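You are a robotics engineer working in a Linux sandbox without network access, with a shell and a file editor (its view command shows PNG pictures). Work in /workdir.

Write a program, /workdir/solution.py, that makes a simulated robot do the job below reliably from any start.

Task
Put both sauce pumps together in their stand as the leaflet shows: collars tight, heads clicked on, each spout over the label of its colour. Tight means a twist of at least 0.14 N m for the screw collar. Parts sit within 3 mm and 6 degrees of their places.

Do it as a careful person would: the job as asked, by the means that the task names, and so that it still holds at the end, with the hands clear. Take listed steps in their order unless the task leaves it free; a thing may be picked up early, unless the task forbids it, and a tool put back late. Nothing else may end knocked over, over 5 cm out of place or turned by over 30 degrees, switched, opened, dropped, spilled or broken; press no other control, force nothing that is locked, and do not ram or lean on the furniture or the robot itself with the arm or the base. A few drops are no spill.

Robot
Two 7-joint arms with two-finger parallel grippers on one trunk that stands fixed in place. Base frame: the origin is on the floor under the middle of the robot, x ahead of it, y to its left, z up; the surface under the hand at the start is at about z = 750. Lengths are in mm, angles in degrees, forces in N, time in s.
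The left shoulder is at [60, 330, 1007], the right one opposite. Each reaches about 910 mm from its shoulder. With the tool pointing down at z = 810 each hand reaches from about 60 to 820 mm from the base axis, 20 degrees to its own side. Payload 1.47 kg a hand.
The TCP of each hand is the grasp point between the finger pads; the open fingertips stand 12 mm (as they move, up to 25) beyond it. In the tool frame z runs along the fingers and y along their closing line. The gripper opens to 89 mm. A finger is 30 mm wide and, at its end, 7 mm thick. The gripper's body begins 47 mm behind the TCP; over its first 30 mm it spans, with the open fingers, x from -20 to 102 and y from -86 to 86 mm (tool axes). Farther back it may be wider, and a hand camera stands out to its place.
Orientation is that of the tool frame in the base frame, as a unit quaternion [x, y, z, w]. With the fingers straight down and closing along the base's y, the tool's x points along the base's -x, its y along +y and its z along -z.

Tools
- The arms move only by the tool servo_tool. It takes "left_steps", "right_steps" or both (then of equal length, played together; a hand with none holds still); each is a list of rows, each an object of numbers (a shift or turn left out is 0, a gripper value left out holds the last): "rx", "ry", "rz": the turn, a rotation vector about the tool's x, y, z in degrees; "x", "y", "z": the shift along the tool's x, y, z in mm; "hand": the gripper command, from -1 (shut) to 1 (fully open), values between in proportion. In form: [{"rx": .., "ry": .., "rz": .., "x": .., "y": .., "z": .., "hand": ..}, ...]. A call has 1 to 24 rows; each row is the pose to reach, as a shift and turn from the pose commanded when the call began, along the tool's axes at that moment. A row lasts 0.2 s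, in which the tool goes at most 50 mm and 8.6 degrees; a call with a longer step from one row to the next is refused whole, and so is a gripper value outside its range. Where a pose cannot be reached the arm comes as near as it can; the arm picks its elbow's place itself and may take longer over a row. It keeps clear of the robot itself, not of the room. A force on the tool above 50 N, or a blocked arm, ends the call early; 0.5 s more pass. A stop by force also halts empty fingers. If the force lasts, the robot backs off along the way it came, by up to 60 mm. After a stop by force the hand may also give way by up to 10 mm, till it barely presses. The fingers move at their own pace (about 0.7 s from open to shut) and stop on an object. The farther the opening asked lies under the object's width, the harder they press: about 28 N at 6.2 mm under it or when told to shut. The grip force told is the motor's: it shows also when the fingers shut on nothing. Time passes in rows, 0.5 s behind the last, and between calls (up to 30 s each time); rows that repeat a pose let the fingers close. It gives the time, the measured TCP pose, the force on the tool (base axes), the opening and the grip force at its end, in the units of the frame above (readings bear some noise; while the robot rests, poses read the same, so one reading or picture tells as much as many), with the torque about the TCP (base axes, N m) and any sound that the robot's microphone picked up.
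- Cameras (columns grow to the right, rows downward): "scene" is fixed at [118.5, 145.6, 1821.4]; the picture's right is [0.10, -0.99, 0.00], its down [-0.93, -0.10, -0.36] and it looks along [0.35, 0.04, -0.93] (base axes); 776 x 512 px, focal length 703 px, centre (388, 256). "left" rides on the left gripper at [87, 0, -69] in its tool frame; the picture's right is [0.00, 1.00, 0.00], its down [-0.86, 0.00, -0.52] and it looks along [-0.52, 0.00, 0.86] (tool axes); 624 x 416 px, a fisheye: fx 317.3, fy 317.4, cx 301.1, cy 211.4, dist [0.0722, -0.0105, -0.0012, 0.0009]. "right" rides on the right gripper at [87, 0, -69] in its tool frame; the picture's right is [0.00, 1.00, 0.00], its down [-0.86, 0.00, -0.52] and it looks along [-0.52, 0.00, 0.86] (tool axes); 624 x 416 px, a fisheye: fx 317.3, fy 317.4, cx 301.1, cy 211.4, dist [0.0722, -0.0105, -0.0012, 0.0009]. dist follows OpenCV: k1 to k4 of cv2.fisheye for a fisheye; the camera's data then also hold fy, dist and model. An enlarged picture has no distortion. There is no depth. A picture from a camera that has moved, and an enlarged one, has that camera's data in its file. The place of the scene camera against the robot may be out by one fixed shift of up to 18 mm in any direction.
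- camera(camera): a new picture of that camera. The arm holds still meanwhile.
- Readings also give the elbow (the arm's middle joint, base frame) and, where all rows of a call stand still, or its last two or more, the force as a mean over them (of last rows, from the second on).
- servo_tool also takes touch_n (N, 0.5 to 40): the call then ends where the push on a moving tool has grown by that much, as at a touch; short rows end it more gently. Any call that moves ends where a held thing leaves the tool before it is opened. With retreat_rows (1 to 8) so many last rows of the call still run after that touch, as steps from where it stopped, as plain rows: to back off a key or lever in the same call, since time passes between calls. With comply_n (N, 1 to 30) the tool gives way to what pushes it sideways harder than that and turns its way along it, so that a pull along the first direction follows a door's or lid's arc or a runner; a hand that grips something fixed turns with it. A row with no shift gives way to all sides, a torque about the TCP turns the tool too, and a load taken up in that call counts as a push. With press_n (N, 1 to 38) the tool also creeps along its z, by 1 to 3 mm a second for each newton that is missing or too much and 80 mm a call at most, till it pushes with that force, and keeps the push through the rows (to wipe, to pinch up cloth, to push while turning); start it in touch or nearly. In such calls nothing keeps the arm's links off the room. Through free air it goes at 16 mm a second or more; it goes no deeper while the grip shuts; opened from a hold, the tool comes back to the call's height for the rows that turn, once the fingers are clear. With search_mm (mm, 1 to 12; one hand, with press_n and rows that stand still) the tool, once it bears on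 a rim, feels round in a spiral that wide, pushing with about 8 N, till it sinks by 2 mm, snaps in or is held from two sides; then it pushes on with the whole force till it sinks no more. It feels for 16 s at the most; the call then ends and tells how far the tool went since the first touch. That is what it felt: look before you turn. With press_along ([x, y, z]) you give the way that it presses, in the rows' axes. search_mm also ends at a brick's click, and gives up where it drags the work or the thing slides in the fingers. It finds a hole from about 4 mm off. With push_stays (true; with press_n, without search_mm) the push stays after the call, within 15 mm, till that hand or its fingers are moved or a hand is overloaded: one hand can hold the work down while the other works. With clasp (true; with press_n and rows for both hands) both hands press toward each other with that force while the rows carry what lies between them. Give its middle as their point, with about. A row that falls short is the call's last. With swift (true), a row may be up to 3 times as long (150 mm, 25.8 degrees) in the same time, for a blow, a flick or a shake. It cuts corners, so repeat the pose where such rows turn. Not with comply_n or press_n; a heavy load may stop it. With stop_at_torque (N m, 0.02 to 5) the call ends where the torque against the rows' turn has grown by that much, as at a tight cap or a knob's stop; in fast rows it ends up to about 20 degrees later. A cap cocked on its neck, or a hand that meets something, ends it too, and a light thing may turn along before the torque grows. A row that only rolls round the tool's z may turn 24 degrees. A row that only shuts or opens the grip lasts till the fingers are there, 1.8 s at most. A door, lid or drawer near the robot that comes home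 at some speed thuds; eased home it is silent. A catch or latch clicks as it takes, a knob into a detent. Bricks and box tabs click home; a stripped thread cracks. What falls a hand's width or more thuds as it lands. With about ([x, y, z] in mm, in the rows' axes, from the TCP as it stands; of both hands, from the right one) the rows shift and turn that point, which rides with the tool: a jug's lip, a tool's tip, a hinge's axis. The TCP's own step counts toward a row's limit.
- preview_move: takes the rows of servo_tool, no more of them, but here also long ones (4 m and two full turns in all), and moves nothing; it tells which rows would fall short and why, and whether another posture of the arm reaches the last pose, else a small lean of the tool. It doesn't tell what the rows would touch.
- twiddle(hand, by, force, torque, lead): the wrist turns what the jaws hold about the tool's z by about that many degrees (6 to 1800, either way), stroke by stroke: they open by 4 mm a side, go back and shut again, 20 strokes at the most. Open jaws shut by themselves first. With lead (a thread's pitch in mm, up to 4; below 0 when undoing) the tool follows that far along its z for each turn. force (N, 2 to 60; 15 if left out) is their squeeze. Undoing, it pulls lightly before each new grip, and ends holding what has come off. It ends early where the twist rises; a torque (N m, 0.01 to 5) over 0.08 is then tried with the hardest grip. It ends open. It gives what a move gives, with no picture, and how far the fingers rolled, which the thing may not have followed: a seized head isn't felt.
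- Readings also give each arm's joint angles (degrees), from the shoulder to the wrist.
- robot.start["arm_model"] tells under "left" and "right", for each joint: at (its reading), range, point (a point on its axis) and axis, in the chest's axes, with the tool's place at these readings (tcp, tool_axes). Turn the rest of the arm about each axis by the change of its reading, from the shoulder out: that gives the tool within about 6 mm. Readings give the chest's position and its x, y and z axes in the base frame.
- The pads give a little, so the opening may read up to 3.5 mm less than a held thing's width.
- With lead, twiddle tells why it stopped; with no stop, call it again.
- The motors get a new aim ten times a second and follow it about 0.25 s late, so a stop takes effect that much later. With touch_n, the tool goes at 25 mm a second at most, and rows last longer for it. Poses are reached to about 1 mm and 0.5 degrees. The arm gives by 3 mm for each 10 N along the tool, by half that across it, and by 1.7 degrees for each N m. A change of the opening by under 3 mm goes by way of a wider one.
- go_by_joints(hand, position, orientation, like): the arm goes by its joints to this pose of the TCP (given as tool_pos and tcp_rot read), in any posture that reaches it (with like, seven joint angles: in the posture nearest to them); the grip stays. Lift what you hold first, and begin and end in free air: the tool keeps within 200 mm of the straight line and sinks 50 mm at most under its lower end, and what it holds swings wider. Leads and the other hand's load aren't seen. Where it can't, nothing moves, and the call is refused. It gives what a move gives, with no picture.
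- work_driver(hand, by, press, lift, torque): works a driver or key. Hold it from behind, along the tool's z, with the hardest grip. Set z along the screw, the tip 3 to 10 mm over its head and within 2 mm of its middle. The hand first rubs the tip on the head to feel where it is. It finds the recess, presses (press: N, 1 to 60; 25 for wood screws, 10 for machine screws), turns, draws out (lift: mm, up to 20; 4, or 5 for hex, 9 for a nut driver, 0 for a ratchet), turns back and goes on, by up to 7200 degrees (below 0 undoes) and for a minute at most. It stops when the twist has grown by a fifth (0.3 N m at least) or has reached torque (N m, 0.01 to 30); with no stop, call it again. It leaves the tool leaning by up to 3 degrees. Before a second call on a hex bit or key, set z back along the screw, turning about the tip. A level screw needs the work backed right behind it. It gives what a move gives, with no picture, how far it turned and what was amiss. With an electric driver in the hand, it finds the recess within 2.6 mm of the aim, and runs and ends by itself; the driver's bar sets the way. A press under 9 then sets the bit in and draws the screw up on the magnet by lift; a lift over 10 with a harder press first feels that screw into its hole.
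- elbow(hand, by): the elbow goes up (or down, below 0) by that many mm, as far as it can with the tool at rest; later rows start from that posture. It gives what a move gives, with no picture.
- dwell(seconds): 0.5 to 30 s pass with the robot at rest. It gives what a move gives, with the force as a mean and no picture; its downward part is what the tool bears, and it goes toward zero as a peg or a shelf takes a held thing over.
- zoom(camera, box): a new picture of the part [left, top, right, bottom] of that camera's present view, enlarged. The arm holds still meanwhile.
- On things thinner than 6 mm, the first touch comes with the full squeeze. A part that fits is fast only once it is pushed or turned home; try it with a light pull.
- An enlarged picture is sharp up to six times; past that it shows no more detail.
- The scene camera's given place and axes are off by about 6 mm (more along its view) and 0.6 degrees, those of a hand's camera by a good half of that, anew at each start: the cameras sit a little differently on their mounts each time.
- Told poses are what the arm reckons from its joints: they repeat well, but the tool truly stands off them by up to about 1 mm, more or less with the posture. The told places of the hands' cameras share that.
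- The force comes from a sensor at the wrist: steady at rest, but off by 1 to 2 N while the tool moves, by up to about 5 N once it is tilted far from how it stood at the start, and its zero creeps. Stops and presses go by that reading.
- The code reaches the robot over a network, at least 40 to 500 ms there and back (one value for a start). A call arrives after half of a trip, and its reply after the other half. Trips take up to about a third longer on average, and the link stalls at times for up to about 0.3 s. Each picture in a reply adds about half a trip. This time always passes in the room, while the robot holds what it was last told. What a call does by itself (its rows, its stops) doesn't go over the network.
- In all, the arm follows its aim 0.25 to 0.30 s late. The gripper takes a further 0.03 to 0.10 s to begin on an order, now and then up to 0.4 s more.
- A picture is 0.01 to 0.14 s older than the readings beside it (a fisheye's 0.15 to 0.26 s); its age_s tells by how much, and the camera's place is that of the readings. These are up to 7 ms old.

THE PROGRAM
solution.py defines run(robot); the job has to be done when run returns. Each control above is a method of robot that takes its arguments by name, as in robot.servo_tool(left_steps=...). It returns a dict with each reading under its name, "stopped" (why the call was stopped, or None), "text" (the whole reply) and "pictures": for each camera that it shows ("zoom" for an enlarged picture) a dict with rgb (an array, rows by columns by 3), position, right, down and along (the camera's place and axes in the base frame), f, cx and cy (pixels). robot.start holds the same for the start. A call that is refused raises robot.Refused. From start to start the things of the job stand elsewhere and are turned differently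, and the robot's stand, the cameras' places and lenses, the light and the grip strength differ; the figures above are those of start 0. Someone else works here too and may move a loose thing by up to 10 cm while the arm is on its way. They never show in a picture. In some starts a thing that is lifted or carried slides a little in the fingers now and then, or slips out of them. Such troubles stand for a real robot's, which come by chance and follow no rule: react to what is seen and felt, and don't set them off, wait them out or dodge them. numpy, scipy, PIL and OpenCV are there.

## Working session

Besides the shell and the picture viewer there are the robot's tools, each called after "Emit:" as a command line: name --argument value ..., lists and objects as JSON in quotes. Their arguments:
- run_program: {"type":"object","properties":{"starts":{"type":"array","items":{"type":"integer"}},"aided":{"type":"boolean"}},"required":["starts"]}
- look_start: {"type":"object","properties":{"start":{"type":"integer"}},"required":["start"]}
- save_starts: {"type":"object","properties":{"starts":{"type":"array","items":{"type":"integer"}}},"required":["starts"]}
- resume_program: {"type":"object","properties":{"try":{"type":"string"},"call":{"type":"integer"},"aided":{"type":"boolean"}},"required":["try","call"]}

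Start 0 reads:
clock: 0.0
left_tool_pos: [434.1, 160.6, 1027.0]
left_tcp_rot: [-0.001, 1.0, 0.0, 0.0]
left_contact_force: [0.0, 0.0, 0.0]
left_moment: [0.0, 0.0, 0.0]
left_finger_gap: 88.8
left_grip_force: 0.1
left_joint angles: [39.6, -13.5, -13.8, 120.8, -3.3, 72.3, -152.7]
left_elbow: [52.9, 352.0, 1304.0]
right_tool_pos: [369.2, -130.9, 1115.1]
right_tcp_rot: [0.0, 1.0, 0.0, 0.001]
right_contact_force: [0.0, 0.0, 0.0]
right_moment: [0.0, 0.0, 0.0]
right_finger_gap: 88.8
right_grip_force: 0.1
right_joint angles: [55.5, -21.9, -17.6, 113.1, -6.6, 87.8, -140.7]
right_elbow: [37.9, -390.8, 1298.2]
chest position: [0.1, -0.0, 1007.0]
chest axes: [[1.0, 0.0, 0.0], [0.0, 1.0, 0.0], [0.0, 0.0, 1.0]]
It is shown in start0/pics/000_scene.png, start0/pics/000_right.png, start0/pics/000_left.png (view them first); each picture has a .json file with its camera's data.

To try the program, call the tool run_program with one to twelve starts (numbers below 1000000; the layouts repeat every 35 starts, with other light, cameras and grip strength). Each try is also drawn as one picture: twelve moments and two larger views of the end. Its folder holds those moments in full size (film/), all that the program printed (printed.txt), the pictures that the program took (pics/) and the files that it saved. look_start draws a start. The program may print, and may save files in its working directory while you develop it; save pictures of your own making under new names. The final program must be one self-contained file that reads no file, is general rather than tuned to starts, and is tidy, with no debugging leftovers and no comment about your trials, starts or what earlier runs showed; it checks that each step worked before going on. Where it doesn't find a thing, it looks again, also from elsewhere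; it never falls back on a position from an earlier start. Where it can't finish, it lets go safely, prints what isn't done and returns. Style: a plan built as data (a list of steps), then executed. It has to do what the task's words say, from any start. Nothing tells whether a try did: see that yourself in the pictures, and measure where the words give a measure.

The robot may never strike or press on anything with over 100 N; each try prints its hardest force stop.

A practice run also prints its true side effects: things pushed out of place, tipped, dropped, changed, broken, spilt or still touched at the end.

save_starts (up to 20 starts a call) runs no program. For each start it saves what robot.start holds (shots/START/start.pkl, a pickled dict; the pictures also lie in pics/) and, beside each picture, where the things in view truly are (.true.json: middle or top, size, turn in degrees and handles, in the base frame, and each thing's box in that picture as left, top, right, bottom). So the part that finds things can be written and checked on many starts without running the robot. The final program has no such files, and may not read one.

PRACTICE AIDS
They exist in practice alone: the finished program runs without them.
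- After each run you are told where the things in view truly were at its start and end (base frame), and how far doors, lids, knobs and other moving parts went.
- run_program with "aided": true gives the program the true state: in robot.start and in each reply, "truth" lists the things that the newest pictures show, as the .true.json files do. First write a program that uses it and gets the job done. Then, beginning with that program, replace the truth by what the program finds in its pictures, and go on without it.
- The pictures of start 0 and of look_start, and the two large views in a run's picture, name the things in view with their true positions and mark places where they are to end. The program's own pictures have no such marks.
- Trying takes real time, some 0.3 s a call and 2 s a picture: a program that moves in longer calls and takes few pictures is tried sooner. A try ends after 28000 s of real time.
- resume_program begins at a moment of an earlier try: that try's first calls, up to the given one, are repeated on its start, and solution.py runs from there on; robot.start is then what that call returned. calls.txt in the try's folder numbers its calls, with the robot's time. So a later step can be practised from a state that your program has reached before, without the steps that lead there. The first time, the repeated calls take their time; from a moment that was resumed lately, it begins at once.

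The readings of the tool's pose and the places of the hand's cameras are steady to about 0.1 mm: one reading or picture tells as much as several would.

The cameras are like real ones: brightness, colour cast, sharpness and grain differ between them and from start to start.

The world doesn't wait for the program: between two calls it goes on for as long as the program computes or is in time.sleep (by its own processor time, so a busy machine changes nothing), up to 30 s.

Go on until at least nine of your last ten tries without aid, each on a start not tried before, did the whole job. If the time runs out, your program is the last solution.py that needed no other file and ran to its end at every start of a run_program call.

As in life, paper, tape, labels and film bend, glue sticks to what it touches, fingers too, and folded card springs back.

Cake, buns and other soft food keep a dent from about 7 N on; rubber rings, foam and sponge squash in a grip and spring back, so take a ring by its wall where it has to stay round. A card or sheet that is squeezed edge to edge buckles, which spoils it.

```bash
cd /workdir; ls -laR . | head -50; cat start0/pics/*.json; nproc; free -g
```

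```text
.:
total 16
drwxr-xr-x  4 agent agent 4096 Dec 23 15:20 .
drwxr-xr-x 22 root  root  4096 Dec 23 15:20 ..
drwxr-xr-x  2 agent agent 4096 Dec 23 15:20 pics
drwxr-xr-x  3 agent agent 4096 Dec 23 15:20 start0

./pics:
total 8
drwxr-xr-x 2 agent agent 4096 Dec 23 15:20 .
drwxr-xr-x 4 agent agent 4096 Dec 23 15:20 ..

./start0:
total 12
drwxr-xr-x 3 agent agent 4096 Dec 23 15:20 .
drwxr-xr-x 4 agent agent 4096 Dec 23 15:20 ..
drwxr-xr-x 2 agent agent 4096 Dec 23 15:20 pics

./start0/pics:
total 1384
drwxr-xr-x 2 agent agent   4096 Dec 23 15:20 .
drwxr-xr-x 3 agent agent   4096 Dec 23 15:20 ..
-rw-r--r-- 1 agent agent    271 Jan  1  1970 000_left.json
-rw-r--r-- 1 agent agent 372273 Jan  1  1970 000_left.png
-rw-r--r-- 1 agent agent    270 Jan  1  1970 000_right.json
-rw-r--r-- 1 agent agent 397836 Jan  1  1970 000_right.png
-rw-r--r-- 1 agent agent    196 Jan  1  1970 000_scene.json
-rw-r--r-- 1 agent agent 619984 Jan  1  1970 000_scene.png
{"position": [347.0, 160.9, 1096.7], "right": [-0.0022, 1.0, -0.0004], "down": [0.8557, 0.0021, 0.5174], "along": [0.5175, 0.0007, -0.8557], "f": 317.3, "cx": 301.1, "cy": 211.4, "fy": 317.4, "dist": [0.0722, -0.0105, -0.0012, 0.0009], "model": "fisheye", "age_s": 0.196}{"position": [282.3, -130.7, 1184.1], "right": [-0.0003, 1.0, -0.0001], "down": [0.8553, 0.0003, 0.5181], "along": [0.5181, -0.0, -0.8553], "f": 317.3, "cx": 301.1, "cy": 211.4, "fy": 317.4, "dist": [0.0722, -0.0105, -0.0012, 0.0009], "model": "fisheye", "age_s": 0.226}{"position": [118.5, 145.6, 1821.4], "right": [0.1029, -0.9947, 0.0], "down": [-0.9299, -0.0962, -0.3551], "along": [0.3532, 0.0365, -0.9348], "f": 703.4, "cx": 388.0, "cy": 256.0, "age_s": 0.102}2
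               total        used        free      shared  buff/cache   available
Mem:               3           0           3           0           0           3
Swap:              0           0           0
```

View /workdir/start0/pics/000_scene.png

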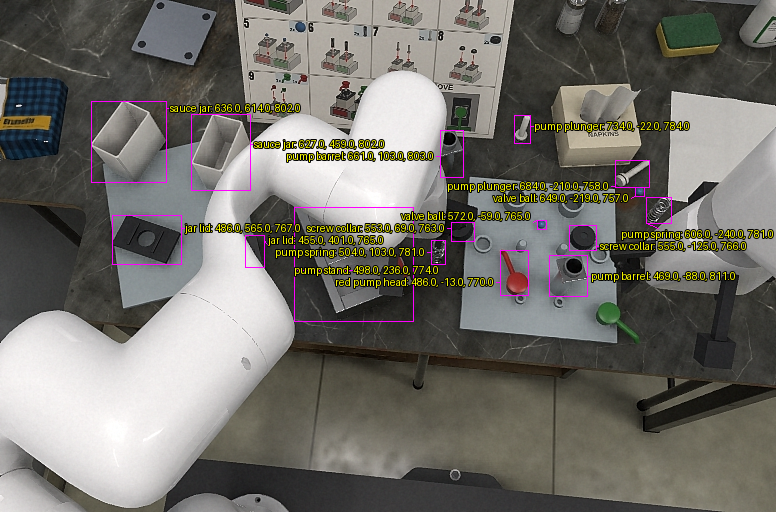

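View /workdir/start0/pics/000_right.png

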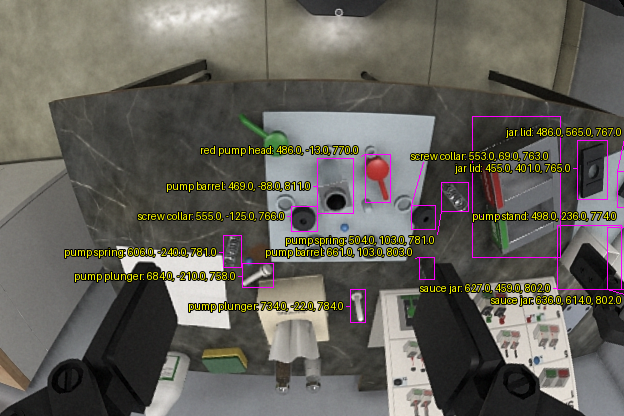

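View /workdir/start0/pics/000_left.png

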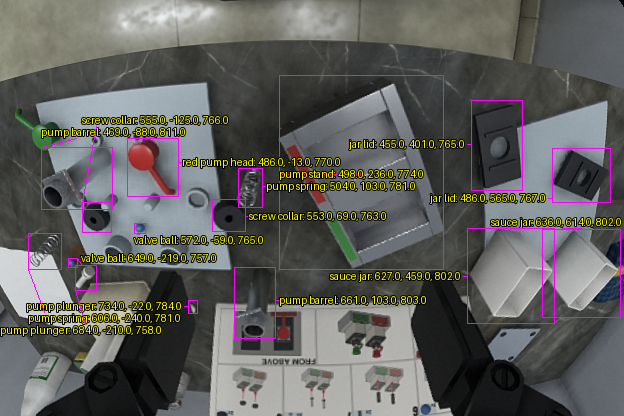

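Emit:
save_starts --starts '[0,1,2,3,4,5,6,7,8,9,10,11,12,13,14,15,16,17,18,19]'

```text
shots/0: start.pkl, pics/000_scene.true.json, pics/000_right.true.json, pics/000_left.true.json
shots/1: start.pkl, pics/000_scene.true.json, pics/000_right.true.json, pics/000_left.true.json
shots/2: start.pkl, pics/000_scene.true.json, pics/000_right.true.json, pics/000_left.true.json
shots/3: start.pkl, pics/000_scene.true.json, pics/000_right.true.json, pics/000_left.true.json
shots/4: start.pkl, pics/000_scene.true.json, pics/000_right.true.json, pics/000_left.true.json
shots/5: start.pkl, pics/000_scene.true.json, pics/000_right.true.json, pics/000_left.true.json
shots/6: start.pkl, pics/000_scene.true.json, pics/000_right.true.json, pics/000_left.true.json
shots/7: start.pkl, pics/000_scene.true.json, pics/000_right.true.json, pics/000_left.true.json
shots/8: start.pkl, pics/000_scene.true.json, pics/000_right.true.json, pics/000_left.true.json
shots/9: start.pkl, pics/000_scene.true.json, pics/000_right.true.json, pics/000_left.true.json
shots/10: start.pkl, pics/000_scene.true.json, pics/000_right.true.json, pics/000_left.true.json
shots/11: start.pkl, pics/000_scene.true.json, pics/000_right.true.json, pics/000_left.true.json
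shots/12: start.pkl, pics/000_scene.true.json, pics/000_right.true.json, pics/000_left.true.json
shots/13: start.pkl, pics/000_scene.true.json, pics/000_right.true.json, pics/000_left.true.json
shots/14: start.pkl, pics/000_scene.true.json, pics/000_right.true.json, pics/000_left.true.json
shots/15: start.pkl, pics/000_scene.true.json, pics/000_right.true.json, pics/000_left.true.json
shots/16: start.pkl, pics/000_scene.true.json, pics/000_right.true.json, pics/000_left.true.json
shots/17: start.pkl, pics/000_scene.true.json, pics/000_right.true.json, pics/000_left.true.json
shots/18: start.pkl, pics/000_scene.true.json, pics/000_right.true.json, pics/000_left.true.json
shots/19: start.pkl, pics/000_scene.true.json, pics/000_right.true.json, pics/000_left.true.json
```

Emit:
look_start --start 1

```text
clock: 0.0
left_tool_pos: [454.6, 86.0, 1012.3]
left_tcp_rot: [0.001, 1.0, 0.0, 0.0]
left_contact_force: [0.0, 0.0, 0.0]
left_moment: [0.0, 0.0, 0.0]
left_finger_gap: 88.7
left_grip_force: 0.1
left_joint angles: [27.7, -2.5, 3.9, 112.3, 0.2, 70.2, -148.5]
left_elbow: [93.0, 307.9, 1302.0]
right_tool_pos: [402.2, -228.5, 1048.6]
right_tcp_rot: [0.0, 1.0, 0.0, 0.0]
right_contact_force: [0.0, 0.0, 0.0]
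right_moment: [0.0, 0.0, 0.0]
right_finger_gap: 88.7
right_grip_force: 0.2
right_joint angles: [76.9, -37.7, -45.0, 125.3, -25.7, 84.0, -138.5]
right_elbow: [62.1, -483.9, 1262.0]
chest position: [0.1, -0.0, 1007.1]
chest axes: [[1.0, -0.0002, 0.0], [0.0002, 1.0, 0.0], [0.0, 0.0, 1.0]]
pictures: runs/002_start1/pics/000_scene.png, runs/002_start1/pics/000_right.png, runs/002_start1/pics/000_left.png
```

```bash
cd /workdir; ls -R shots/0 runs; python3 -c "
import json,pickle
for c in ['scene','left','right']:
    d=json.load(open(f'shots/0/pics/000_{c}.true.json'))
    print(c, type(d))
    if isinstance(d,list):
        for x in d: print(x)
    else:
        for k,v in d.items():
            if isinstance(v,list):
                print(k)
                for x in v: print('  ',x)
            else: print(k,v)
s=pickle.load(open('shots/0/start.pkl','rb'))
for k,v in s.items():
    if k!='pictures': print(k,repr(v))
print({k:{a:(b if a!='rgb' else b.shape) for a,b in v.items()} for k,v in s['pictures'].items()})
"; python3 -V; pip list 2>/dev/null; which gcc g++ cc
```

```text
runs:
002_start1

runs/002_start1:
pics

runs/002_start1/pics:
000_left.json
000_left.png
000_right.json
000_right.png
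000_scene.json
000_scene.png

shots/0:
pics
start.pkl

shots/0/pics:
000_left.json
000_left.png
000_left.true.json
000_right.json
000_right.png
000_right.true.json
000_scene.json
000_scene.png
000_scene.true.json
scene <class 'dict'>
time_s 0.0
things
   {'name': 'pump stand', 'centre': [498.0, 236.0, 774.0], 'size': [190.0, 124.0, 48.0], 'yaw': 28.0, 'tilt': 0, 'foot_top_z': [750.0, 798.0], 'box': [294, 207, 413, 321]}
   {'name': 'sauce jar', 'centre': [636.0, 614.0, 802.0], 'size': [52.0, 92.0, 88.0], 'yaw': -111.0, 'tilt': 0, 'foot_top_z': [758.0, 846.0], 'box': [91, 101, 166, 182]}
   {'name': 'jar lid', 'centre': [486.0, 565.0, 767.0], 'size': [54.0, 94.0, 19.0], 'yaw': -14.0, 'tilt': 0, 'foot_top_z': [758.0, 776.0], 'box': [112, 215, 181, 264]}
   {'name': 'pump barrel', 'centre': [661.0, 103.0, 803.0], 'size': [36.0, 36.0, 106.0], 'yaw': -66.0, 'tilt': 0, 'foot_top_z': [750.0, 856.0], 'box': [440, 130, 463, 177]}
   {'name': 'valve ball', 'centre': [572.0, -59.0, 765.0], 'size': [14.0, 14.0, 14.0], 'yaw': -108.0, 'tilt': 0, 'foot_top_z': [758.0, 772.0], 'box': [537, 220, 546, 229]}
   {'name': 'pump spring', 'centre': [504.0, 103.0, 781.0], 'size': [19.0, 18.0, 62.0], 'yaw': 22.0, 'tilt': 0, 'foot_top_z': [750.0, 812.0], 'box': [431, 240, 445, 264]}
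   {'name': 'pump plunger', 'centre': [734.0, -22.0, 784.0], 'size': [20.0, 20.0, 68.0], 'yaw': 58.0, 'tilt': 0, 'foot_top_z': [750.0, 818.0], 'box': [514, 115, 530, 143]}
   {'name': 'sauce jar', 'centre': [627.0, 459.0, 802.0], 'size': [52.0, 92.0, 88.0], 'yaw': 79.0, 'tilt': 0, 'foot_top_z': [758.0, 846.0], 'box': [191, 114, 250, 190]}
   {'name': 'jar lid', 'centre': [455.0, 401.0, 765.0], 'size': [54.0, 94.0, 19.0], 'yaw': -70.0, 'tilt': 8, 'foot_top_z': [749.0, 780.0], 'box': [245, 235, 264, 267]}
   {'name': 'pump barrel', 'centre': [469.0, -88.0, 811.0], 'size': [36.0, 36.0, 106.0], 'yaw': -165.0, 'tilt': 0, 'foot_top_z': [758.0, 864.0], 'box': [549, 255, 587, 296]}
   {'name': 'valve ball', 'centre': [649.0, -219.0, 757.0], 'size': [14.0, 14.0, 14.0], 'yaw': -136.0, 'tilt': 0, 'foot_top_z': [750.0, 764.0], 'box': [635, 187, 644, 196]}
   {'name': 'pump spring', 'centre': [606.0, -240.0, 781.0], 'size': [19.0, 18.0, 62.0], 'yaw': 132.0, 'tilt': 0, 'foot_top_z': [750.0, 812.0], 'box': [646, 197, 671, 223]}
   {'name': 'pump plunger', 'centre': [684.0, -210.0, 758.0], 'size': [20.0, 20.0, 68.0], 'yaw': 41.0, 'tilt': 95, 'foot_top_z': [743.0, 773.0], 'box': [615, 160, 649, 187]}
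   {'name': 'screw collar', 'centre': [553.0, 69.0, 763.0], 'size': [38.0, 38.0, 16.0], 'yaw': 107.0, 'tilt': 19, 'foot_top_z': [748.0, 779.0], 'box': [451, 222, 474, 241]}
   {'name': 'red pump head', 'centre': [486.0, -13.0, 770.0], 'size': [33.0, 79.0, 25.0], 'yaw': 113.0, 'tilt': 0, 'foot_top_z': [758.0, 783.0], 'box': [500, 250, 528, 295]}
   {'name': 'screw collar', 'centre': [555.0, -125.0, 766.0], 'size': [38.0, 38.0, 16.0], 'yaw': -14.0, 'tilt': 0, 'foot_top_z': [758.0, 774.0], 'box': [569, 225, 596, 250]}
left <class 'dict'>
time_s 0.0
things
   {'name': 'pump stand', 'centre': [498.0, 236.0, 774.0], 'size': [190.0, 124.0, 48.0], 'yaw': 28.0, 'tilt': 0, 'foot_top_z': [750.0, 798.0], 'box': [279, 75, 443, 269]}
   {'name': 'sauce jar', 'centre': [636.0, 614.0, 802.0], 'size': [52.0, 92.0, 88.0], 'yaw': -111.0, 'tilt': 0, 'foot_top_z': [758.0, 846.0], 'box': [542, 229, 620, 317]}
   {'name': 'jar lid', 'centre': [486.0, 565.0, 767.0], 'size': [54.0, 94.0, 19.0], 'yaw': -14.0, 'tilt': 0, 'foot_top_z': [758.0, 776.0], 'box': [552, 148, 610, 202]}
   {'name': 'pump barrel', 'centre': [661.0, 103.0, 803.0], 'size': [36.0, 36.0, 106.0], 'yaw': -66.0, 'tilt': 0, 'foot_top_z': [750.0, 856.0], 'box': [234, 267, 275, 338]}
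   {'name': 'valve ball', 'centre': [572.0, -59.0, 765.0], 'size': [14.0, 14.0, 14.0], 'yaw': -108.0, 'tilt': 0, 'foot_top_z': [758.0, 772.0], 'box': [134, 223, 145, 233]}
   {'name': 'pump spring', 'centre': [504.0, 103.0, 781.0], 'size': [19.0, 18.0, 62.0], 'yaw': 22.0, 'tilt': 0, 'foot_top_z': [750.0, 812.0], 'box': [238, 168, 262, 207]}
   {'name': 'pump plunger', 'centre': [734.0, -22.0, 784.0], 'size': [20.0, 20.0, 68.0], 'yaw': 58.0, 'tilt': 0, 'foot_top_z': [750.0, 818.0], 'box': [188, 300, 197, 313]}
   {'name': 'sauce jar', 'centre': [627.0, 459.0, 802.0], 'size': [52.0, 92.0, 88.0], 'yaw': 79.0, 'tilt': 0, 'foot_top_z': [758.0, 846.0], 'box': [467, 228, 554, 323]}
   {'name': 'jar lid', 'centre': [455.0, 401.0, 765.0], 'size': [54.0, 94.0, 19.0], 'yaw': -70.0, 'tilt': 8, 'foot_top_z': [749.0, 780.0], 'box': [471, 100, 522, 190]}
   {'name': 'pump barrel', 'centre': [469.0, -88.0, 811.0], 'size': [36.0, 36.0, 106.0], 'yaw': -165.0, 'tilt': 0, 'foot_top_z': [758.0, 864.0], 'box': [41, 147, 112, 209]}
   {'name': 'valve ball', 'centre': [649.0, -219.0, 757.0], 'size': [14.0, 14.0, 14.0], 'yaw': -136.0, 'tilt': 0, 'foot_top_z': [750.0, 764.0], 'box': [68, 258, 77, 267]}
   {'name': 'pump spring', 'centre': [606.0, -240.0, 781.0], 'size': [19.0, 18.0, 62.0], 'yaw': 132.0, 'tilt': 0, 'foot_top_z': [750.0, 812.0], 'box': [28, 233, 61, 269]}
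   {'name': 'pump plunger', 'centre': [684.0, -210.0, 758.0], 'size': [20.0, 20.0, 68.0], 'yaw': 41.0, 'tilt': 95, 'foot_top_z': [743.0, 773.0], 'box': [75, 265, 96, 290]}
   {'name': 'screw collar', 'centre': [553.0, 69.0, 763.0], 'size': [38.0, 38.0, 16.0], 'yaw': 107.0, 'tilt': 19, 'foot_top_z': [748.0, 779.0], 'box': [212, 199, 245, 231]}
   {'name': 'red pump head', 'centre': [486.0, -13.0, 770.0], 'size': [33.0, 79.0, 25.0], 'yaw': 113.0, 'tilt': 0, 'foot_top_z': [758.0, 783.0], 'box': [127, 138, 178, 196]}
   {'name': 'screw collar', 'centre': [555.0, -125.0, 766.0], 'size': [38.0, 38.0, 16.0], 'yaw': -14.0, 'tilt': 0, 'foot_top_z': [758.0, 774.0], 'box': [82, 202, 111, 232]}
right <class 'dict'>
time_s 0.0
things
   {'name': 'pump stand', 'centre': [498.0, 236.0, 774.0], 'size': [190.0, 124.0, 48.0], 'yaw': 28.0, 'tilt': 0, 'foot_top_z': [750.0, 798.0], 'box': [472, 116, 560, 257]}
   {'name': 'sauce jar', 'centre': [636.0, 614.0, 802.0], 'size': [52.0, 92.0, 88.0], 'yaw': -111.0, 'tilt': 0, 'foot_top_z': [758.0, 846.0], 'box': [607, 227, 643, 289]}
   {'name': 'jar lid', 'centre': [486.0, 565.0, 767.0], 'size': [54.0, 94.0, 19.0], 'yaw': -14.0, 'tilt': 0, 'foot_top_z': [758.0, 776.0], 'box': [617, 171, 651, 207]}
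   {'name': 'pump barrel', 'centre': [661.0, 103.0, 803.0], 'size': [36.0, 36.0, 106.0], 'yaw': -66.0, 'tilt': 0, 'foot_top_z': [750.0, 856.0], 'box': [419, 257, 434, 279]}
   {'name': 'valve ball', 'centre': [572.0, -59.0, 765.0], 'size': [14.0, 14.0, 14.0], 'yaw': -108.0, 'tilt': 0, 'foot_top_z': [758.0, 772.0]}
   {'name': 'pump spring', 'centre': [504.0, 103.0, 781.0], 'size': [19.0, 18.0, 62.0], 'yaw': 22.0, 'tilt': 0, 'foot_top_z': [750.0, 812.0], 'box': [441, 182, 468, 211]}
   {'name': 'pump plunger', 'centre': [734.0, -22.0, 784.0], 'size': [20.0, 20.0, 68.0], 'yaw': 58.0, 'tilt': 0, 'foot_top_z': [750.0, 818.0], 'box': [350, 289, 365, 322]}
   {'name': 'sauce jar', 'centre': [627.0, 459.0, 802.0], 'size': [52.0, 92.0, 88.0], 'yaw': 79.0, 'tilt': 0, 'foot_top_z': [758.0, 846.0], 'box': [557, 225, 621, 289]}
   {'name': 'jar lid', 'centre': [455.0, 401.0, 765.0], 'size': [54.0, 94.0, 19.0], 'yaw': -70.0, 'tilt': 8, 'foot_top_z': [749.0, 780.0], 'box': [577, 140, 607, 199]}
   {'name': 'pump barrel', 'centre': [469.0, -88.0, 811.0], 'size': [36.0, 36.0, 106.0], 'yaw': -165.0, 'tilt': 0, 'foot_top_z': [758.0, 864.0], 'box': [317, 158, 353, 213]}
   {'name': 'valve ball', 'centre': [649.0, -219.0, 757.0], 'size': [14.0, 14.0, 14.0], 'yaw': -136.0, 'tilt': 0, 'foot_top_z': [750.0, 764.0]}
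   {'name': 'pump spring', 'centre': [606.0, -240.0, 781.0], 'size': [19.0, 18.0, 62.0], 'yaw': 132.0, 'tilt': 0, 'foot_top_z': [750.0, 812.0], 'box': [223, 235, 241, 267]}
   {'name': 'pump plunger', 'centre': [684.0, -210.0, 758.0], 'size': [20.0, 20.0, 68.0], 'yaw': 41.0, 'tilt': 95, 'foot_top_z': [743.0, 773.0], 'box': [242, 263, 273, 287]}
   {'name': 'screw collar', 'centre': [553.0, 69.0, 763.0], 'size': [38.0, 38.0, 16.0], 'yaw': 107.0, 'tilt': 19, 'foot_top_z': [748.0, 779.0], 'box': [411, 205, 435, 229]}
   {'name': 'red pump head', 'centre': [486.0, -13.0, 770.0], 'size': [33.0, 79.0, 25.0], 'yaw': 113.0, 'tilt': 0, 'foot_top_z': [758.0, 783.0], 'box': [365, 154, 390, 202]}
   {'name': 'screw collar', 'centre': [555.0, -125.0, 766.0], 'size': [38.0, 38.0, 16.0], 'yaw': -14.0, 'tilt': 0, 'foot_top_z': [758.0, 774.0], 'box': [291, 206, 317, 231]}
stopped None
text 'clock: 0.0\nleft_tool_pos: [434.1, 160.6, 1027.0]\nleft_tcp_rot: [-0.001, 1.0, 0.0, 0.0]\nleft_contact_force: [0.0, 0.0, 0.0]\nleft_moment: [0.0, 0.0, 0.0]\nleft_finger_gap: 88.8\nleft_grip_force: 0.1\nleft_joint angles: [39.6, -13.5, -13.8, 120.8, -3.3, 72.3, -152.7]\nleft_elbow: [52.9, 352.0, 1304.0]\nright_tool_pos: [369.2, -130.9, 1115.1]\nright_tcp_rot: [0.0, 1.0, 0.0, 0.001]\nright_contact_force: [0.0, 0.0, 0.0]\nright_moment: [0.0, 0.0, 0.0]\nright_finger_gap: 88.8\nright_grip_force: 0.1\nright_joint angles: [55.5, -21.9, -17.6, 113.1, -6.6, 87.8, -140.7]\nright_elbow: [37.9, -390.8, 1298.2]\nchest position: [0.1, -0.0, 1007.0]\nchest axes: [[1.0, 0.0, 0.0], [0.0, 1.0, 0.0], [0.0, 0.0, 1.0]]'
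clock 0.0
left_tool_pos [434.1, 160.6, 1027.0]
left_tcp_rot [-0.001, 1.0, 0.0, 0.0]
left_contact_force [0.0, 0.0, 0.0]
left_moment [0.0, 0.0, 0.0]
left_finger_gap 88.8
left_grip_force 0.1
left_joint angles [39.6, -13.5, -13.8, 120.8, -3.3, 72.3, -152.7]
left_elbow [52.9, 352.0, 1304.0]
right_tool_pos [369.2, -130.9, 1115.1]
right_tcp_rot [0.0, 1.0, 0.0, 0.001]
right_contact_force [0.0, 0.0, 0.0]
right_moment [0.0, 0.0, 0.0]
right_finger_gap 88.8
right_grip_force 0.1
right_joint angles [55.5, -21.9, -17.6, 113.1, -6.6, 87.8, -140.7]
right_elbow [37.9, -390.8, 1298.2]
chest position [0.1, -0.0, 1007.0]
chest axes [[1.0, 0.0, 0.0], [0.0, 1.0, 0.0], [0.0, 0.0, 1.0]]
arm_model {'left': {'at': [39.64, -13.52, -13.78, 120.82, -3.32, 72.32, -152.66], 'range': [[-175.0, 175.0], [-116.0, 118.0], [-175.0, 175.0], [-3.0, 181.0], [-175.0, 175.0], [-95.0, 178.0], [-175.0, 175.0]], 'point': [[60.0, 330.0, 0.0], [60.0, 330.0, 0.0], [7.3, 373.7, 284.9], [53.4, 351.7, 296.8], [366.5, 195.5, 266.7], [366.5, 195.5, 266.7], [434.1, 160.7, 169.7]], 'axis': [[0.0, 0.0, -1.0], [0.638, 0.77, 0.0], [0.18, -0.1491, -0.9723], [0.4414, 0.8956, -0.0557], [-0.8471, 0.4363, 0.3033], [0.4577, 0.8891, -0.0005], [-0.0002, 0.0007, 1.0]], 'slides': [False, False, False, False, False, False, False], 'tcp': [434.1, 160.6, 19.9], 'tool_axes': [[-1.0, -0.0018, -0.0002], [-0.0018, 1.0, -0.0007], [0.0002, -0.0007, -1.0]]}, 'right': {'at': [55.52, -21.86, -17.65, 113.07, -6.55, 87.84, -140.66], 'range': [[-175.0, 175.0], [-116.0, 118.0], [-175.0, 175.0], [-3.0, 181.0], [-175.0, 175.0], [-95.0, 178.0], [-175.0, 175.0]], 'point': [[60.0, -330.0, 0.0], [60.0, -330.0, 0.0], [-1.8, -419.9, 271.9], [37.6, -390.7, 290.6], [310.2, -178.8, 354.8], [310.2, -178.8, 354.8], [369.1, -130.7, 257.8]], 'axis': [[0.0, 0.0, 1.0], [-0.8243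, 0.5661, 0.0], [-0.2108, -0.3069, 0.9281], [-0.6262, 0.7714, 0.1129], [0.7732, 0.6331, -0.0372], [-0.6336, 0.7737, -0.0012], [0.0012, -0.0006, -1.0]], 'slides': [False, False, False, False, False, False, False], 'tcp': [369.3, -130.8, 108.0], 'tool_axes': [[-1.0, 0.0004, -0.0012], [0.0004, 1.0, -0.0006], [0.0012, -0.0006, -1.0]]}}
{'scene': {'position': array([ 118.5,  145.6, 1821.4]), 'right': array([ 0.1029, -0.9947,  0.    ]), 'down': array([-0.9299, -0.0962, -0.3551]), 'along': array([ 0.3532,  0.0365, -0.9348]), 'f': 703.4, 'cx': 388.0, 'cy': 256.0, 'age_s': 0.102, 'rgb': (512, 776, 3)}, 'right': {'position': array([ 282.3, -130.7, 1184.1]), 'right': array([-3.e-04,  1.e+00, -1.e-04]), 'down': array([8.553e-01, 3.000e-04, 5.181e-01]), 'along': array([ 0.5181, -0.    , -0.8553]), 'f': 317.3, 'cx': 301.1, 'cy': 211.4, 'fy': 317.4, 'dist': array([ 0.0722, -0.0105, -0.0012,  0.0009]), 'model': 'fisheye', 'age_s': 0.226, 'rgb': (416, 624, 3)}, 'left': {'position': array([ 347. ,  160.9, 1096.7]), 'right': array([-2.2e-03,  1.0e+00, -4.0e-04]), 'down': array([0.8557, 0.0021, 0.5174]), 'along': array([ 5.175e-01,  7.000e-04, -8.557e-01]), 'f': 317.3, 'cx': 301.1, 'cy': 211.4, 'fy': 317.4, 'dist': array([ 0.0722, -0.0105, -0.0012,  0.0009]), 'model': 'fisheye', 'age_s': 0.196, 'rgb': (416, 624, 3)}}
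Python 3.13.15which: no gcc in (/usr/local/sbin:/usr/local/bin:/usr/sbin:/usr/bin:/sbin:/bin)
which: no g++ in (/usr/local/sbin:/usr/local/bin:/usr/sbin:/usr/bin:/sbin:/bin)
which: no cc in (/usr/local/sbin:/usr/local/bin:/usr/sbin:/usr/bin:/sbin:/bin)
```

View /workdir/runs/002_start1/pics/000_scene.png

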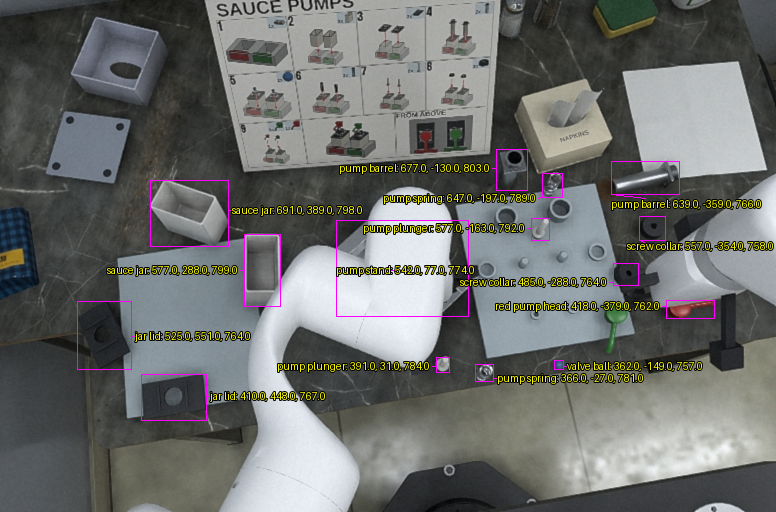

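Emit:
save_starts --starts '[20,21,22,23,24,25,26,27,28,29,30,31,32,33,34]'

```text
shots/20: start.pkl, pics/000_scene.true.json, pics/000_right.true.json, pics/000_left.true.json
shots/21: start.pkl, pics/000_scene.true.json, pics/000_right.true.json, pics/000_left.true.json
shots/22: start.pkl, pics/000_scene.true.json, pics/000_right.true.json, pics/000_left.true.json
shots/23: start.pkl, pics/000_scene.true.json, pics/000_right.true.json, pics/000_left.true.json
shots/24: start.pkl, pics/000_scene.true.json, pics/000_right.true.json, pics/000_left.true.json
shots/25: start.pkl, pics/000_scene.true.json, pics/000_right.true.json, pics/000_left.true.json
shots/26: start.pkl, pics/000_scene.true.json, pics/000_right.true.json, pics/000_left.true.json
shots/27: start.pkl, pics/000_scene.true.json, pics/000_right.true.json, pics/000_left.true.json
shots/28: start.pkl, pics/000_scene.true.json, pics/000_right.true.json, pics/000_left.true.json
shots/29: start.pkl, pics/000_scene.true.json, pics/000_right.true.json, pics/000_left.true.json
shots/30: start.pkl, pics/000_scene.true.json, pics/000_right.true.json, pics/000_left.true.json
shots/31: start.pkl, pics/000_scene.true.json, pics/000_right.true.json, pics/000_left.true.json
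shots/32: start.pkl, pics/000_scene.true.json, pics/000_right.true.json, pics/000_left.true.json
shots/33: start.pkl, pics/000_scene.true.json, pics/000_right.true.json, pics/000_left.true.json
shots/34: start.pkl, pics/000_scene.true.json, pics/000_right.true.json, pics/000_left.true.json
```

```bash
cd /workdir; python3 -c "
import numpy, scipy, cv2, PIL; print(numpy.__version__, scipy.__version__, cv2.__version__, PIL.__version__)
import pkgutil; print([m.name for m in pkgutil.iter_modules() if 'site-packages' in str(m.module_finder)])"
cat > solution.py <<'E'
import numpy as np
from PIL import Image
def run(robot):
    for i,box in enumerate([[200,0,510,180],[210,10,310,70],[280,5,370,65],[350,0,440,60],[410,0,500,60],[215,60,305,125],[280,60,370,120],[345,55,435,115],[410,50,500,110],[230,115,320,175],[305,110,405,170],[390,105,490,165]]):
        r=robot.zoom(camera='scene',box=box)
        p=r['pictures']['zoom']
        print({k:(v if k!='rgb' else v.shape) for k,v in p.items()}, r['clock'])
    print(r['text'])
    print(r.keys())
E
```

```text
2.3.5 1.16.1 4.12.0 12.3.0
['OpenGL', 'PIL', 'absl', 'etils', 'fsspec', 'glfw', 'importlib_resources', 'mujoco', 'numpy', 'scipy', 'typing_extensions', 'zipp']
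```

Emit:
run_program --starts '[1]' --aided true

```text
start 1: the program crashed; ended at 0 s after 1 calls; force stops 0; side effects: none; picture: runs/004_start1/film.png
truly, at the start (base frame, mm): pump stand middle [542.0, 77.0, 774.0], turned 34.0 degrees; sauce jar middle [691.0, 389.0, 798.0], turned -30.0 degrees; jar lid middle [525.0, 551.0, 764.0], turned -70.0 degrees; pump barrel middle [639.0, -359.0, 766.0], turned -177.0 degrees; valve ball middle [488.0, 209.0, 757.0], turned 75.0 degrees; pump spring middle [647.0, -197.0, 789.0], turned -49.0 degrees; pump plunger middle [391.0, 31.0, 784.0], turned -136.0 degrees; sauce jar middle [577.0, 288.0, 799.0], turned -96.0 degrees; jar lid middle [410.0, 448.0, 767.0], turned 0.0 degrees; pump barrel middle [677.0, -130.0, 803.0], turned -180.0 degrees; valve ball middle [362.0, -149.0, 757.0], turned 27.0 degrees; pump spring middle [366.0, -27.0, 781.0], turned -55.0 degrees; pump plunger middle [577.0, -163.0, 792.0], turned 150.0 degrees; screw collar middle [485.0, -288.0, 764.0], turned 59.0 degrees; red pump head middle [418.0, -379.0, 762.0], turned 0.0 degrees; screw collar middle [557.0, -354.0, 758.0], turned 27.0 degrees
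truly, at the end (base frame, mm): pump stand middle [542.0, 77.0, 774.0], turned 34.0 degrees; sauce jar middle [691.0, 389.0, 798.0], turned -30.0 degrees; jar lid middle [525.0, 551.0, 764.0], turned -70.0 degrees; pump barrel middle [639.0, -359.0, 766.0], turned -177.0 degrees; valve ball middle [488.0, 209.0, 757.0], turned 75.0 degrees; pump spring middle [647.0, -197.0, 789.0], turned -49.0 degrees; pump plunger middle [391.0, 31.0, 784.0], turned -136.0 degrees; sauce jar middle [577.0, 288.0, 799.0], turned -96.0 degrees; jar lid middle [410.0, 448.0, 767.0], turned 0.0 degrees; pump barrel middle [677.0, -130.0, 803.0], turned -180.0 degrees; valve ball middle [362.0, -149.0, 757.0], turned 27.0 degrees; pump spring middle [366.0, -27.0, 781.0], turned -55.0 degrees; pump plunger middle [577.0, -163.0, 792.0], turned 150.0 degrees; screw collar middle [485.0, -288.0, 764.0], turned 59.0 degrees; red pump head middle [418.0, -379.0, 762.0], turned 0.0 degrees; screw collar middle [557.0, -354.0, 758.0], turned 27.0 degrees
Traceback (most recent call last):
  File "solution.py", line 7, in run
    print({k:(v if k!='rgb' else v.shape) for k,v in p.items()}, r['clock'])
                                                                 ~^^^^^^^^^
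KeyError: 'clock'
```

```bash
cd /workdir; sed -i "s/, r\['clock'\])/)/" solution.py
```

```text
(no output)
```

Emit:
run_program --starts '[1]' --aided true

```text
start 1: the program ran to its end; ended at 4 s after 12 calls; force stops 0; side effects: none; picture: runs/005_start1/film.png
truly, at the start (base frame, mm): pump stand middle [542.0, 77.0, 774.0], turned 34.0 degrees; sauce jar middle [691.0, 389.0, 798.0], turned -30.0 degrees; jar lid middle [525.0, 551.0, 764.0], turned -70.0 degrees; pump barrel middle [639.0, -359.0, 766.0], turned -177.0 degrees; valve ball middle [488.0, 209.0, 757.0], turned 75.0 degrees; pump spring middle [647.0, -197.0, 789.0], turned -49.0 degrees; pump plunger middle [391.0, 31.0, 784.0], turned -136.0 degrees; sauce jar middle [577.0, 288.0, 799.0], turned -96.0 degrees; jar lid middle [410.0, 448.0, 767.0], turned 0.0 degrees; pump barrel middle [677.0, -130.0, 803.0], turned -180.0 degrees; valve ball middle [362.0, -149.0, 757.0], turned 27.0 degrees; pump spring middle [366.0, -27.0, 781.0], turned -55.0 degrees; pump plunger middle [577.0, -163.0, 792.0], turned 150.0 degrees; screw collar middle [485.0, -288.0, 764.0], turned 59.0 degrees; red pump head middle [418.0, -379.0, 762.0], turned 0.0 degrees; screw collar middle [557.0, -354.0, 758.0], turned 27.0 degrees
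truly, at the end (base frame, mm): pump stand middle [542.0, 77.0, 774.0], turned 34.0 degrees; sauce jar middle [691.0, 389.0, 798.0], turned -30.0 degrees; jar lid middle [525.0, 551.0, 764.0], turned -70.0 degrees; pump barrel middle [639.0, -359.0, 766.0], turned -177.0 degrees; valve ball middle [488.0, 209.0, 757.0], turned 75.0 degrees; pump spring middle [647.0, -197.0, 789.0], turned -49.0 degrees; pump plunger middle [391.0, 31.0, 784.0], turned -136.0 degrees; sauce jar middle [577.0, 288.0, 799.0], turned -96.0 degrees; jar lid middle [410.0, 448.0, 767.0], turned 0.0 degrees; pump barrel middle [677.0, -130.0, 803.0], turned -180.0 degrees; valve ball middle [362.0, -149.0, 757.0], turned 27.0 degrees; pump spring middle [366.0, -27.0, 781.0], turned -55.0 degrees; pump plunger middle [577.0, -163.0, 792.0], turned 150.0 degrees; screw collar middle [485.0, -288.0, 764.0], turned 59.0 degrees; red pump head middle [418.0, -379.0, 762.0], turned 0.0 degrees; screw collar middle [557.0, -354.0, 758.0], turned 27.0 degrees
0.089, 'rgb': (512, 776, 3)}
{'position': array([ 268.6,  144.2, 1872.1]), 'right': array([-0.1707, -0.9853,  0.    ]), 'down': array([-0.9468,  0.164 , -0.277 ]), 'along': array([ 0.2729, -0.0473, -0.9609]), 'f': 6002.0, 'cx': 328.3, 'cy': 2184.5, 'age_s': 0.08, 'rgb': (512, 776, 3)}
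{'position': array([ 268.6,  144.2, 1872.1]), 'right': array([-0.1707, -0.9853,  0.    ]), 'down': array([-0.9468,  0.164 , -0.277 ]), 'along': array([ 0.2729, -0.0473, -0.9609]), 'f': 6002.0, 'cx': -183.7, 'cy': 2184.5, 'age_s': 0.087, 'rgb': (512, 776, 3)}
{'position': array([ 268.6,  144.2, 1872.1]), 'right': array([-0.1707, -0.9853,  0.    ]), 'down': array([-0.9468,  0.164 , -0.277 ]), 'along': array([ 0.2729, -0.0473, -0.9609]), 'f': 5540.3, 'cx': 1396.2, 'cy': 1543.9, 'age_s': 0.048, 'rgb': (512, 776, 3)}
{'position': array([ 268.6,  144.2, 1872.1]), 'right': array([-0.1707, -0.9853,  0.    ]), 'down': array([-0.9468,  0.164 , -0.277 ]), 'along': array([ 0.2729, -0.0473, -0.9609]), 'f': 6002.0, 'cx': 925.6, 'cy': 1672.5, 'age_s': 0.055, 'rgb': (512, 776, 3)}
{'position': array([ 268.6,  144.2, 1872.1]), 'right': array([-0.1707, -0.9853,  0.    ]), 'down': array([-0.9468,  0.164 , -0.277 ]), 'along': array([ 0.2729, -0.0473, -0.9609]), 'f': 6002.0, 'cx': 370.9, 'cy': 1715.2, 'age_s': 0.083, 'rgb': (512, 776, 3)}
{'position': array([ 268.6,  144.2, 1872.1]), 'right': array([-0.1707, -0.9853,  0.    ]), 'down': array([-0.9468,  0.164 , -0.277 ]), 'along': array([ 0.2729, -0.0473, -0.9609]), 'f': 6002.0, 'cx': -183.7, 'cy': 1757.9, 'age_s': 0.06, 'rgb': (512, 776, 3)}
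{'position': array([ 268.6,  144.2, 1872.1]), 'right': array([-0.1707, -0.9853,  0.    ]), 'down': array([-0.9468,  0.164 , -0.277 ]), 'along': array([ 0.2729, -0.0473, -0.9609]), 'f': 6002.0, 'cx': 1352.3, 'cy': 1203.2, 'age_s': 0.067, 'rgb': (512, 776, 3)}
{'position': array([ 268.6,  144.2, 1872.1]), 'right': array([-0.1707, -0.9853,  0.    ]), 'down': array([-0.9468,  0.164 , -0.277 ]), 'along': array([ 0.2729, -0.0473, -0.9609]), 'f': 5458.0, 'cx': 644.1, 'cy': 1156.2, 'age_s': 0.078, 'rgb': (512, 776, 3)}
{'position': array([ 268.6,  144.2, 1872.1]), 'right': array([-0.1707, -0.9853,  0.    ]), 'down': array([-0.9468,  0.164 , -0.277 ]), 'along': array([ 0.2729, -0.0473, -0.9609]), 'f': 5458.0, 'cx': -15.5, 'cy': 1195.0, 'age_s': 0.039, 'rgb': (512, 776, 3)}
7.76 times; it has an f, cx and cy of its own
dict_keys(['stopped', 'text', '7.76 times; it has an f, cx and cy of its own', 'truth', 'pictures'])
```

```bash
cd /workdir; ls runs/005_start1 runs/005_start1/*/; cat > mont.py <<'E'
import sys
from PIL import Image
def mont(files,cols,out,scale=1.0):
    ims=[Image.open(f).convert('RGB') if isinstance(f,str) else f for f in files]
    w=max(i.width for i in ims);h=max(i.height for i in ims)
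    w=int(w*scale);h=int(h*scale)
    rows=(len(ims)+cols-1)//cols
    M=Image.new('RGB',(w*cols,h*rows))
    for k,i in enumerate(ims):
        M.paste(i.resize((int(i.width*scale),int(i.height*scale)),Image.LANCZOS),((k%cols)*w,(k//cols)*h))
    M.save(out)
if __name__=='__main__':
    mont(sys.argv[4:],int(sys.argv[2]),sys.argv[1],float(sys.argv[3]))
E
mkdir -p v; python3 mont.py v/a.png 2 1 $(ls runs/005_start1/pics/*zoom*.png | head -6);  python3 mont.py v/b.png 2 1 $(ls runs/005_start1/pics/*zoom*.png | tail -6)
```

```text
runs/005_start1:
calls.txt
film
film.png
pics
printed.txt
solution.py

runs/005_start1/film/:
00_0s.png
01_0s.png
02_0s.png
03_0s.png
04_0s.png
05_0s.png
06_4s.png
07_4s.png
08_4s.png
09_4s.png
10_4s.png
11_4s.png

runs/005_start1/pics/:
000_left.json
000_left.png
000_right.json
000_right.png
000_scene.json
000_scene.png
001_zoom.json
001_zoom.png
002_zoom.json
002_zoom.png
003_zoom.json
003_zoom.png
004_zoom.json
004_zoom.png
005_zoom.json
005_zoom.png
006_zoom.json
006_zoom.png
007_zoom.json
007_zoom.png
008_zoom.json
008_zoom.png
009_zoom.json
009_zoom.png
010_zoom.json
010_zoom.png
011_zoom.json
011_zoom.png
012_zoom.json
012_zoom.png
```

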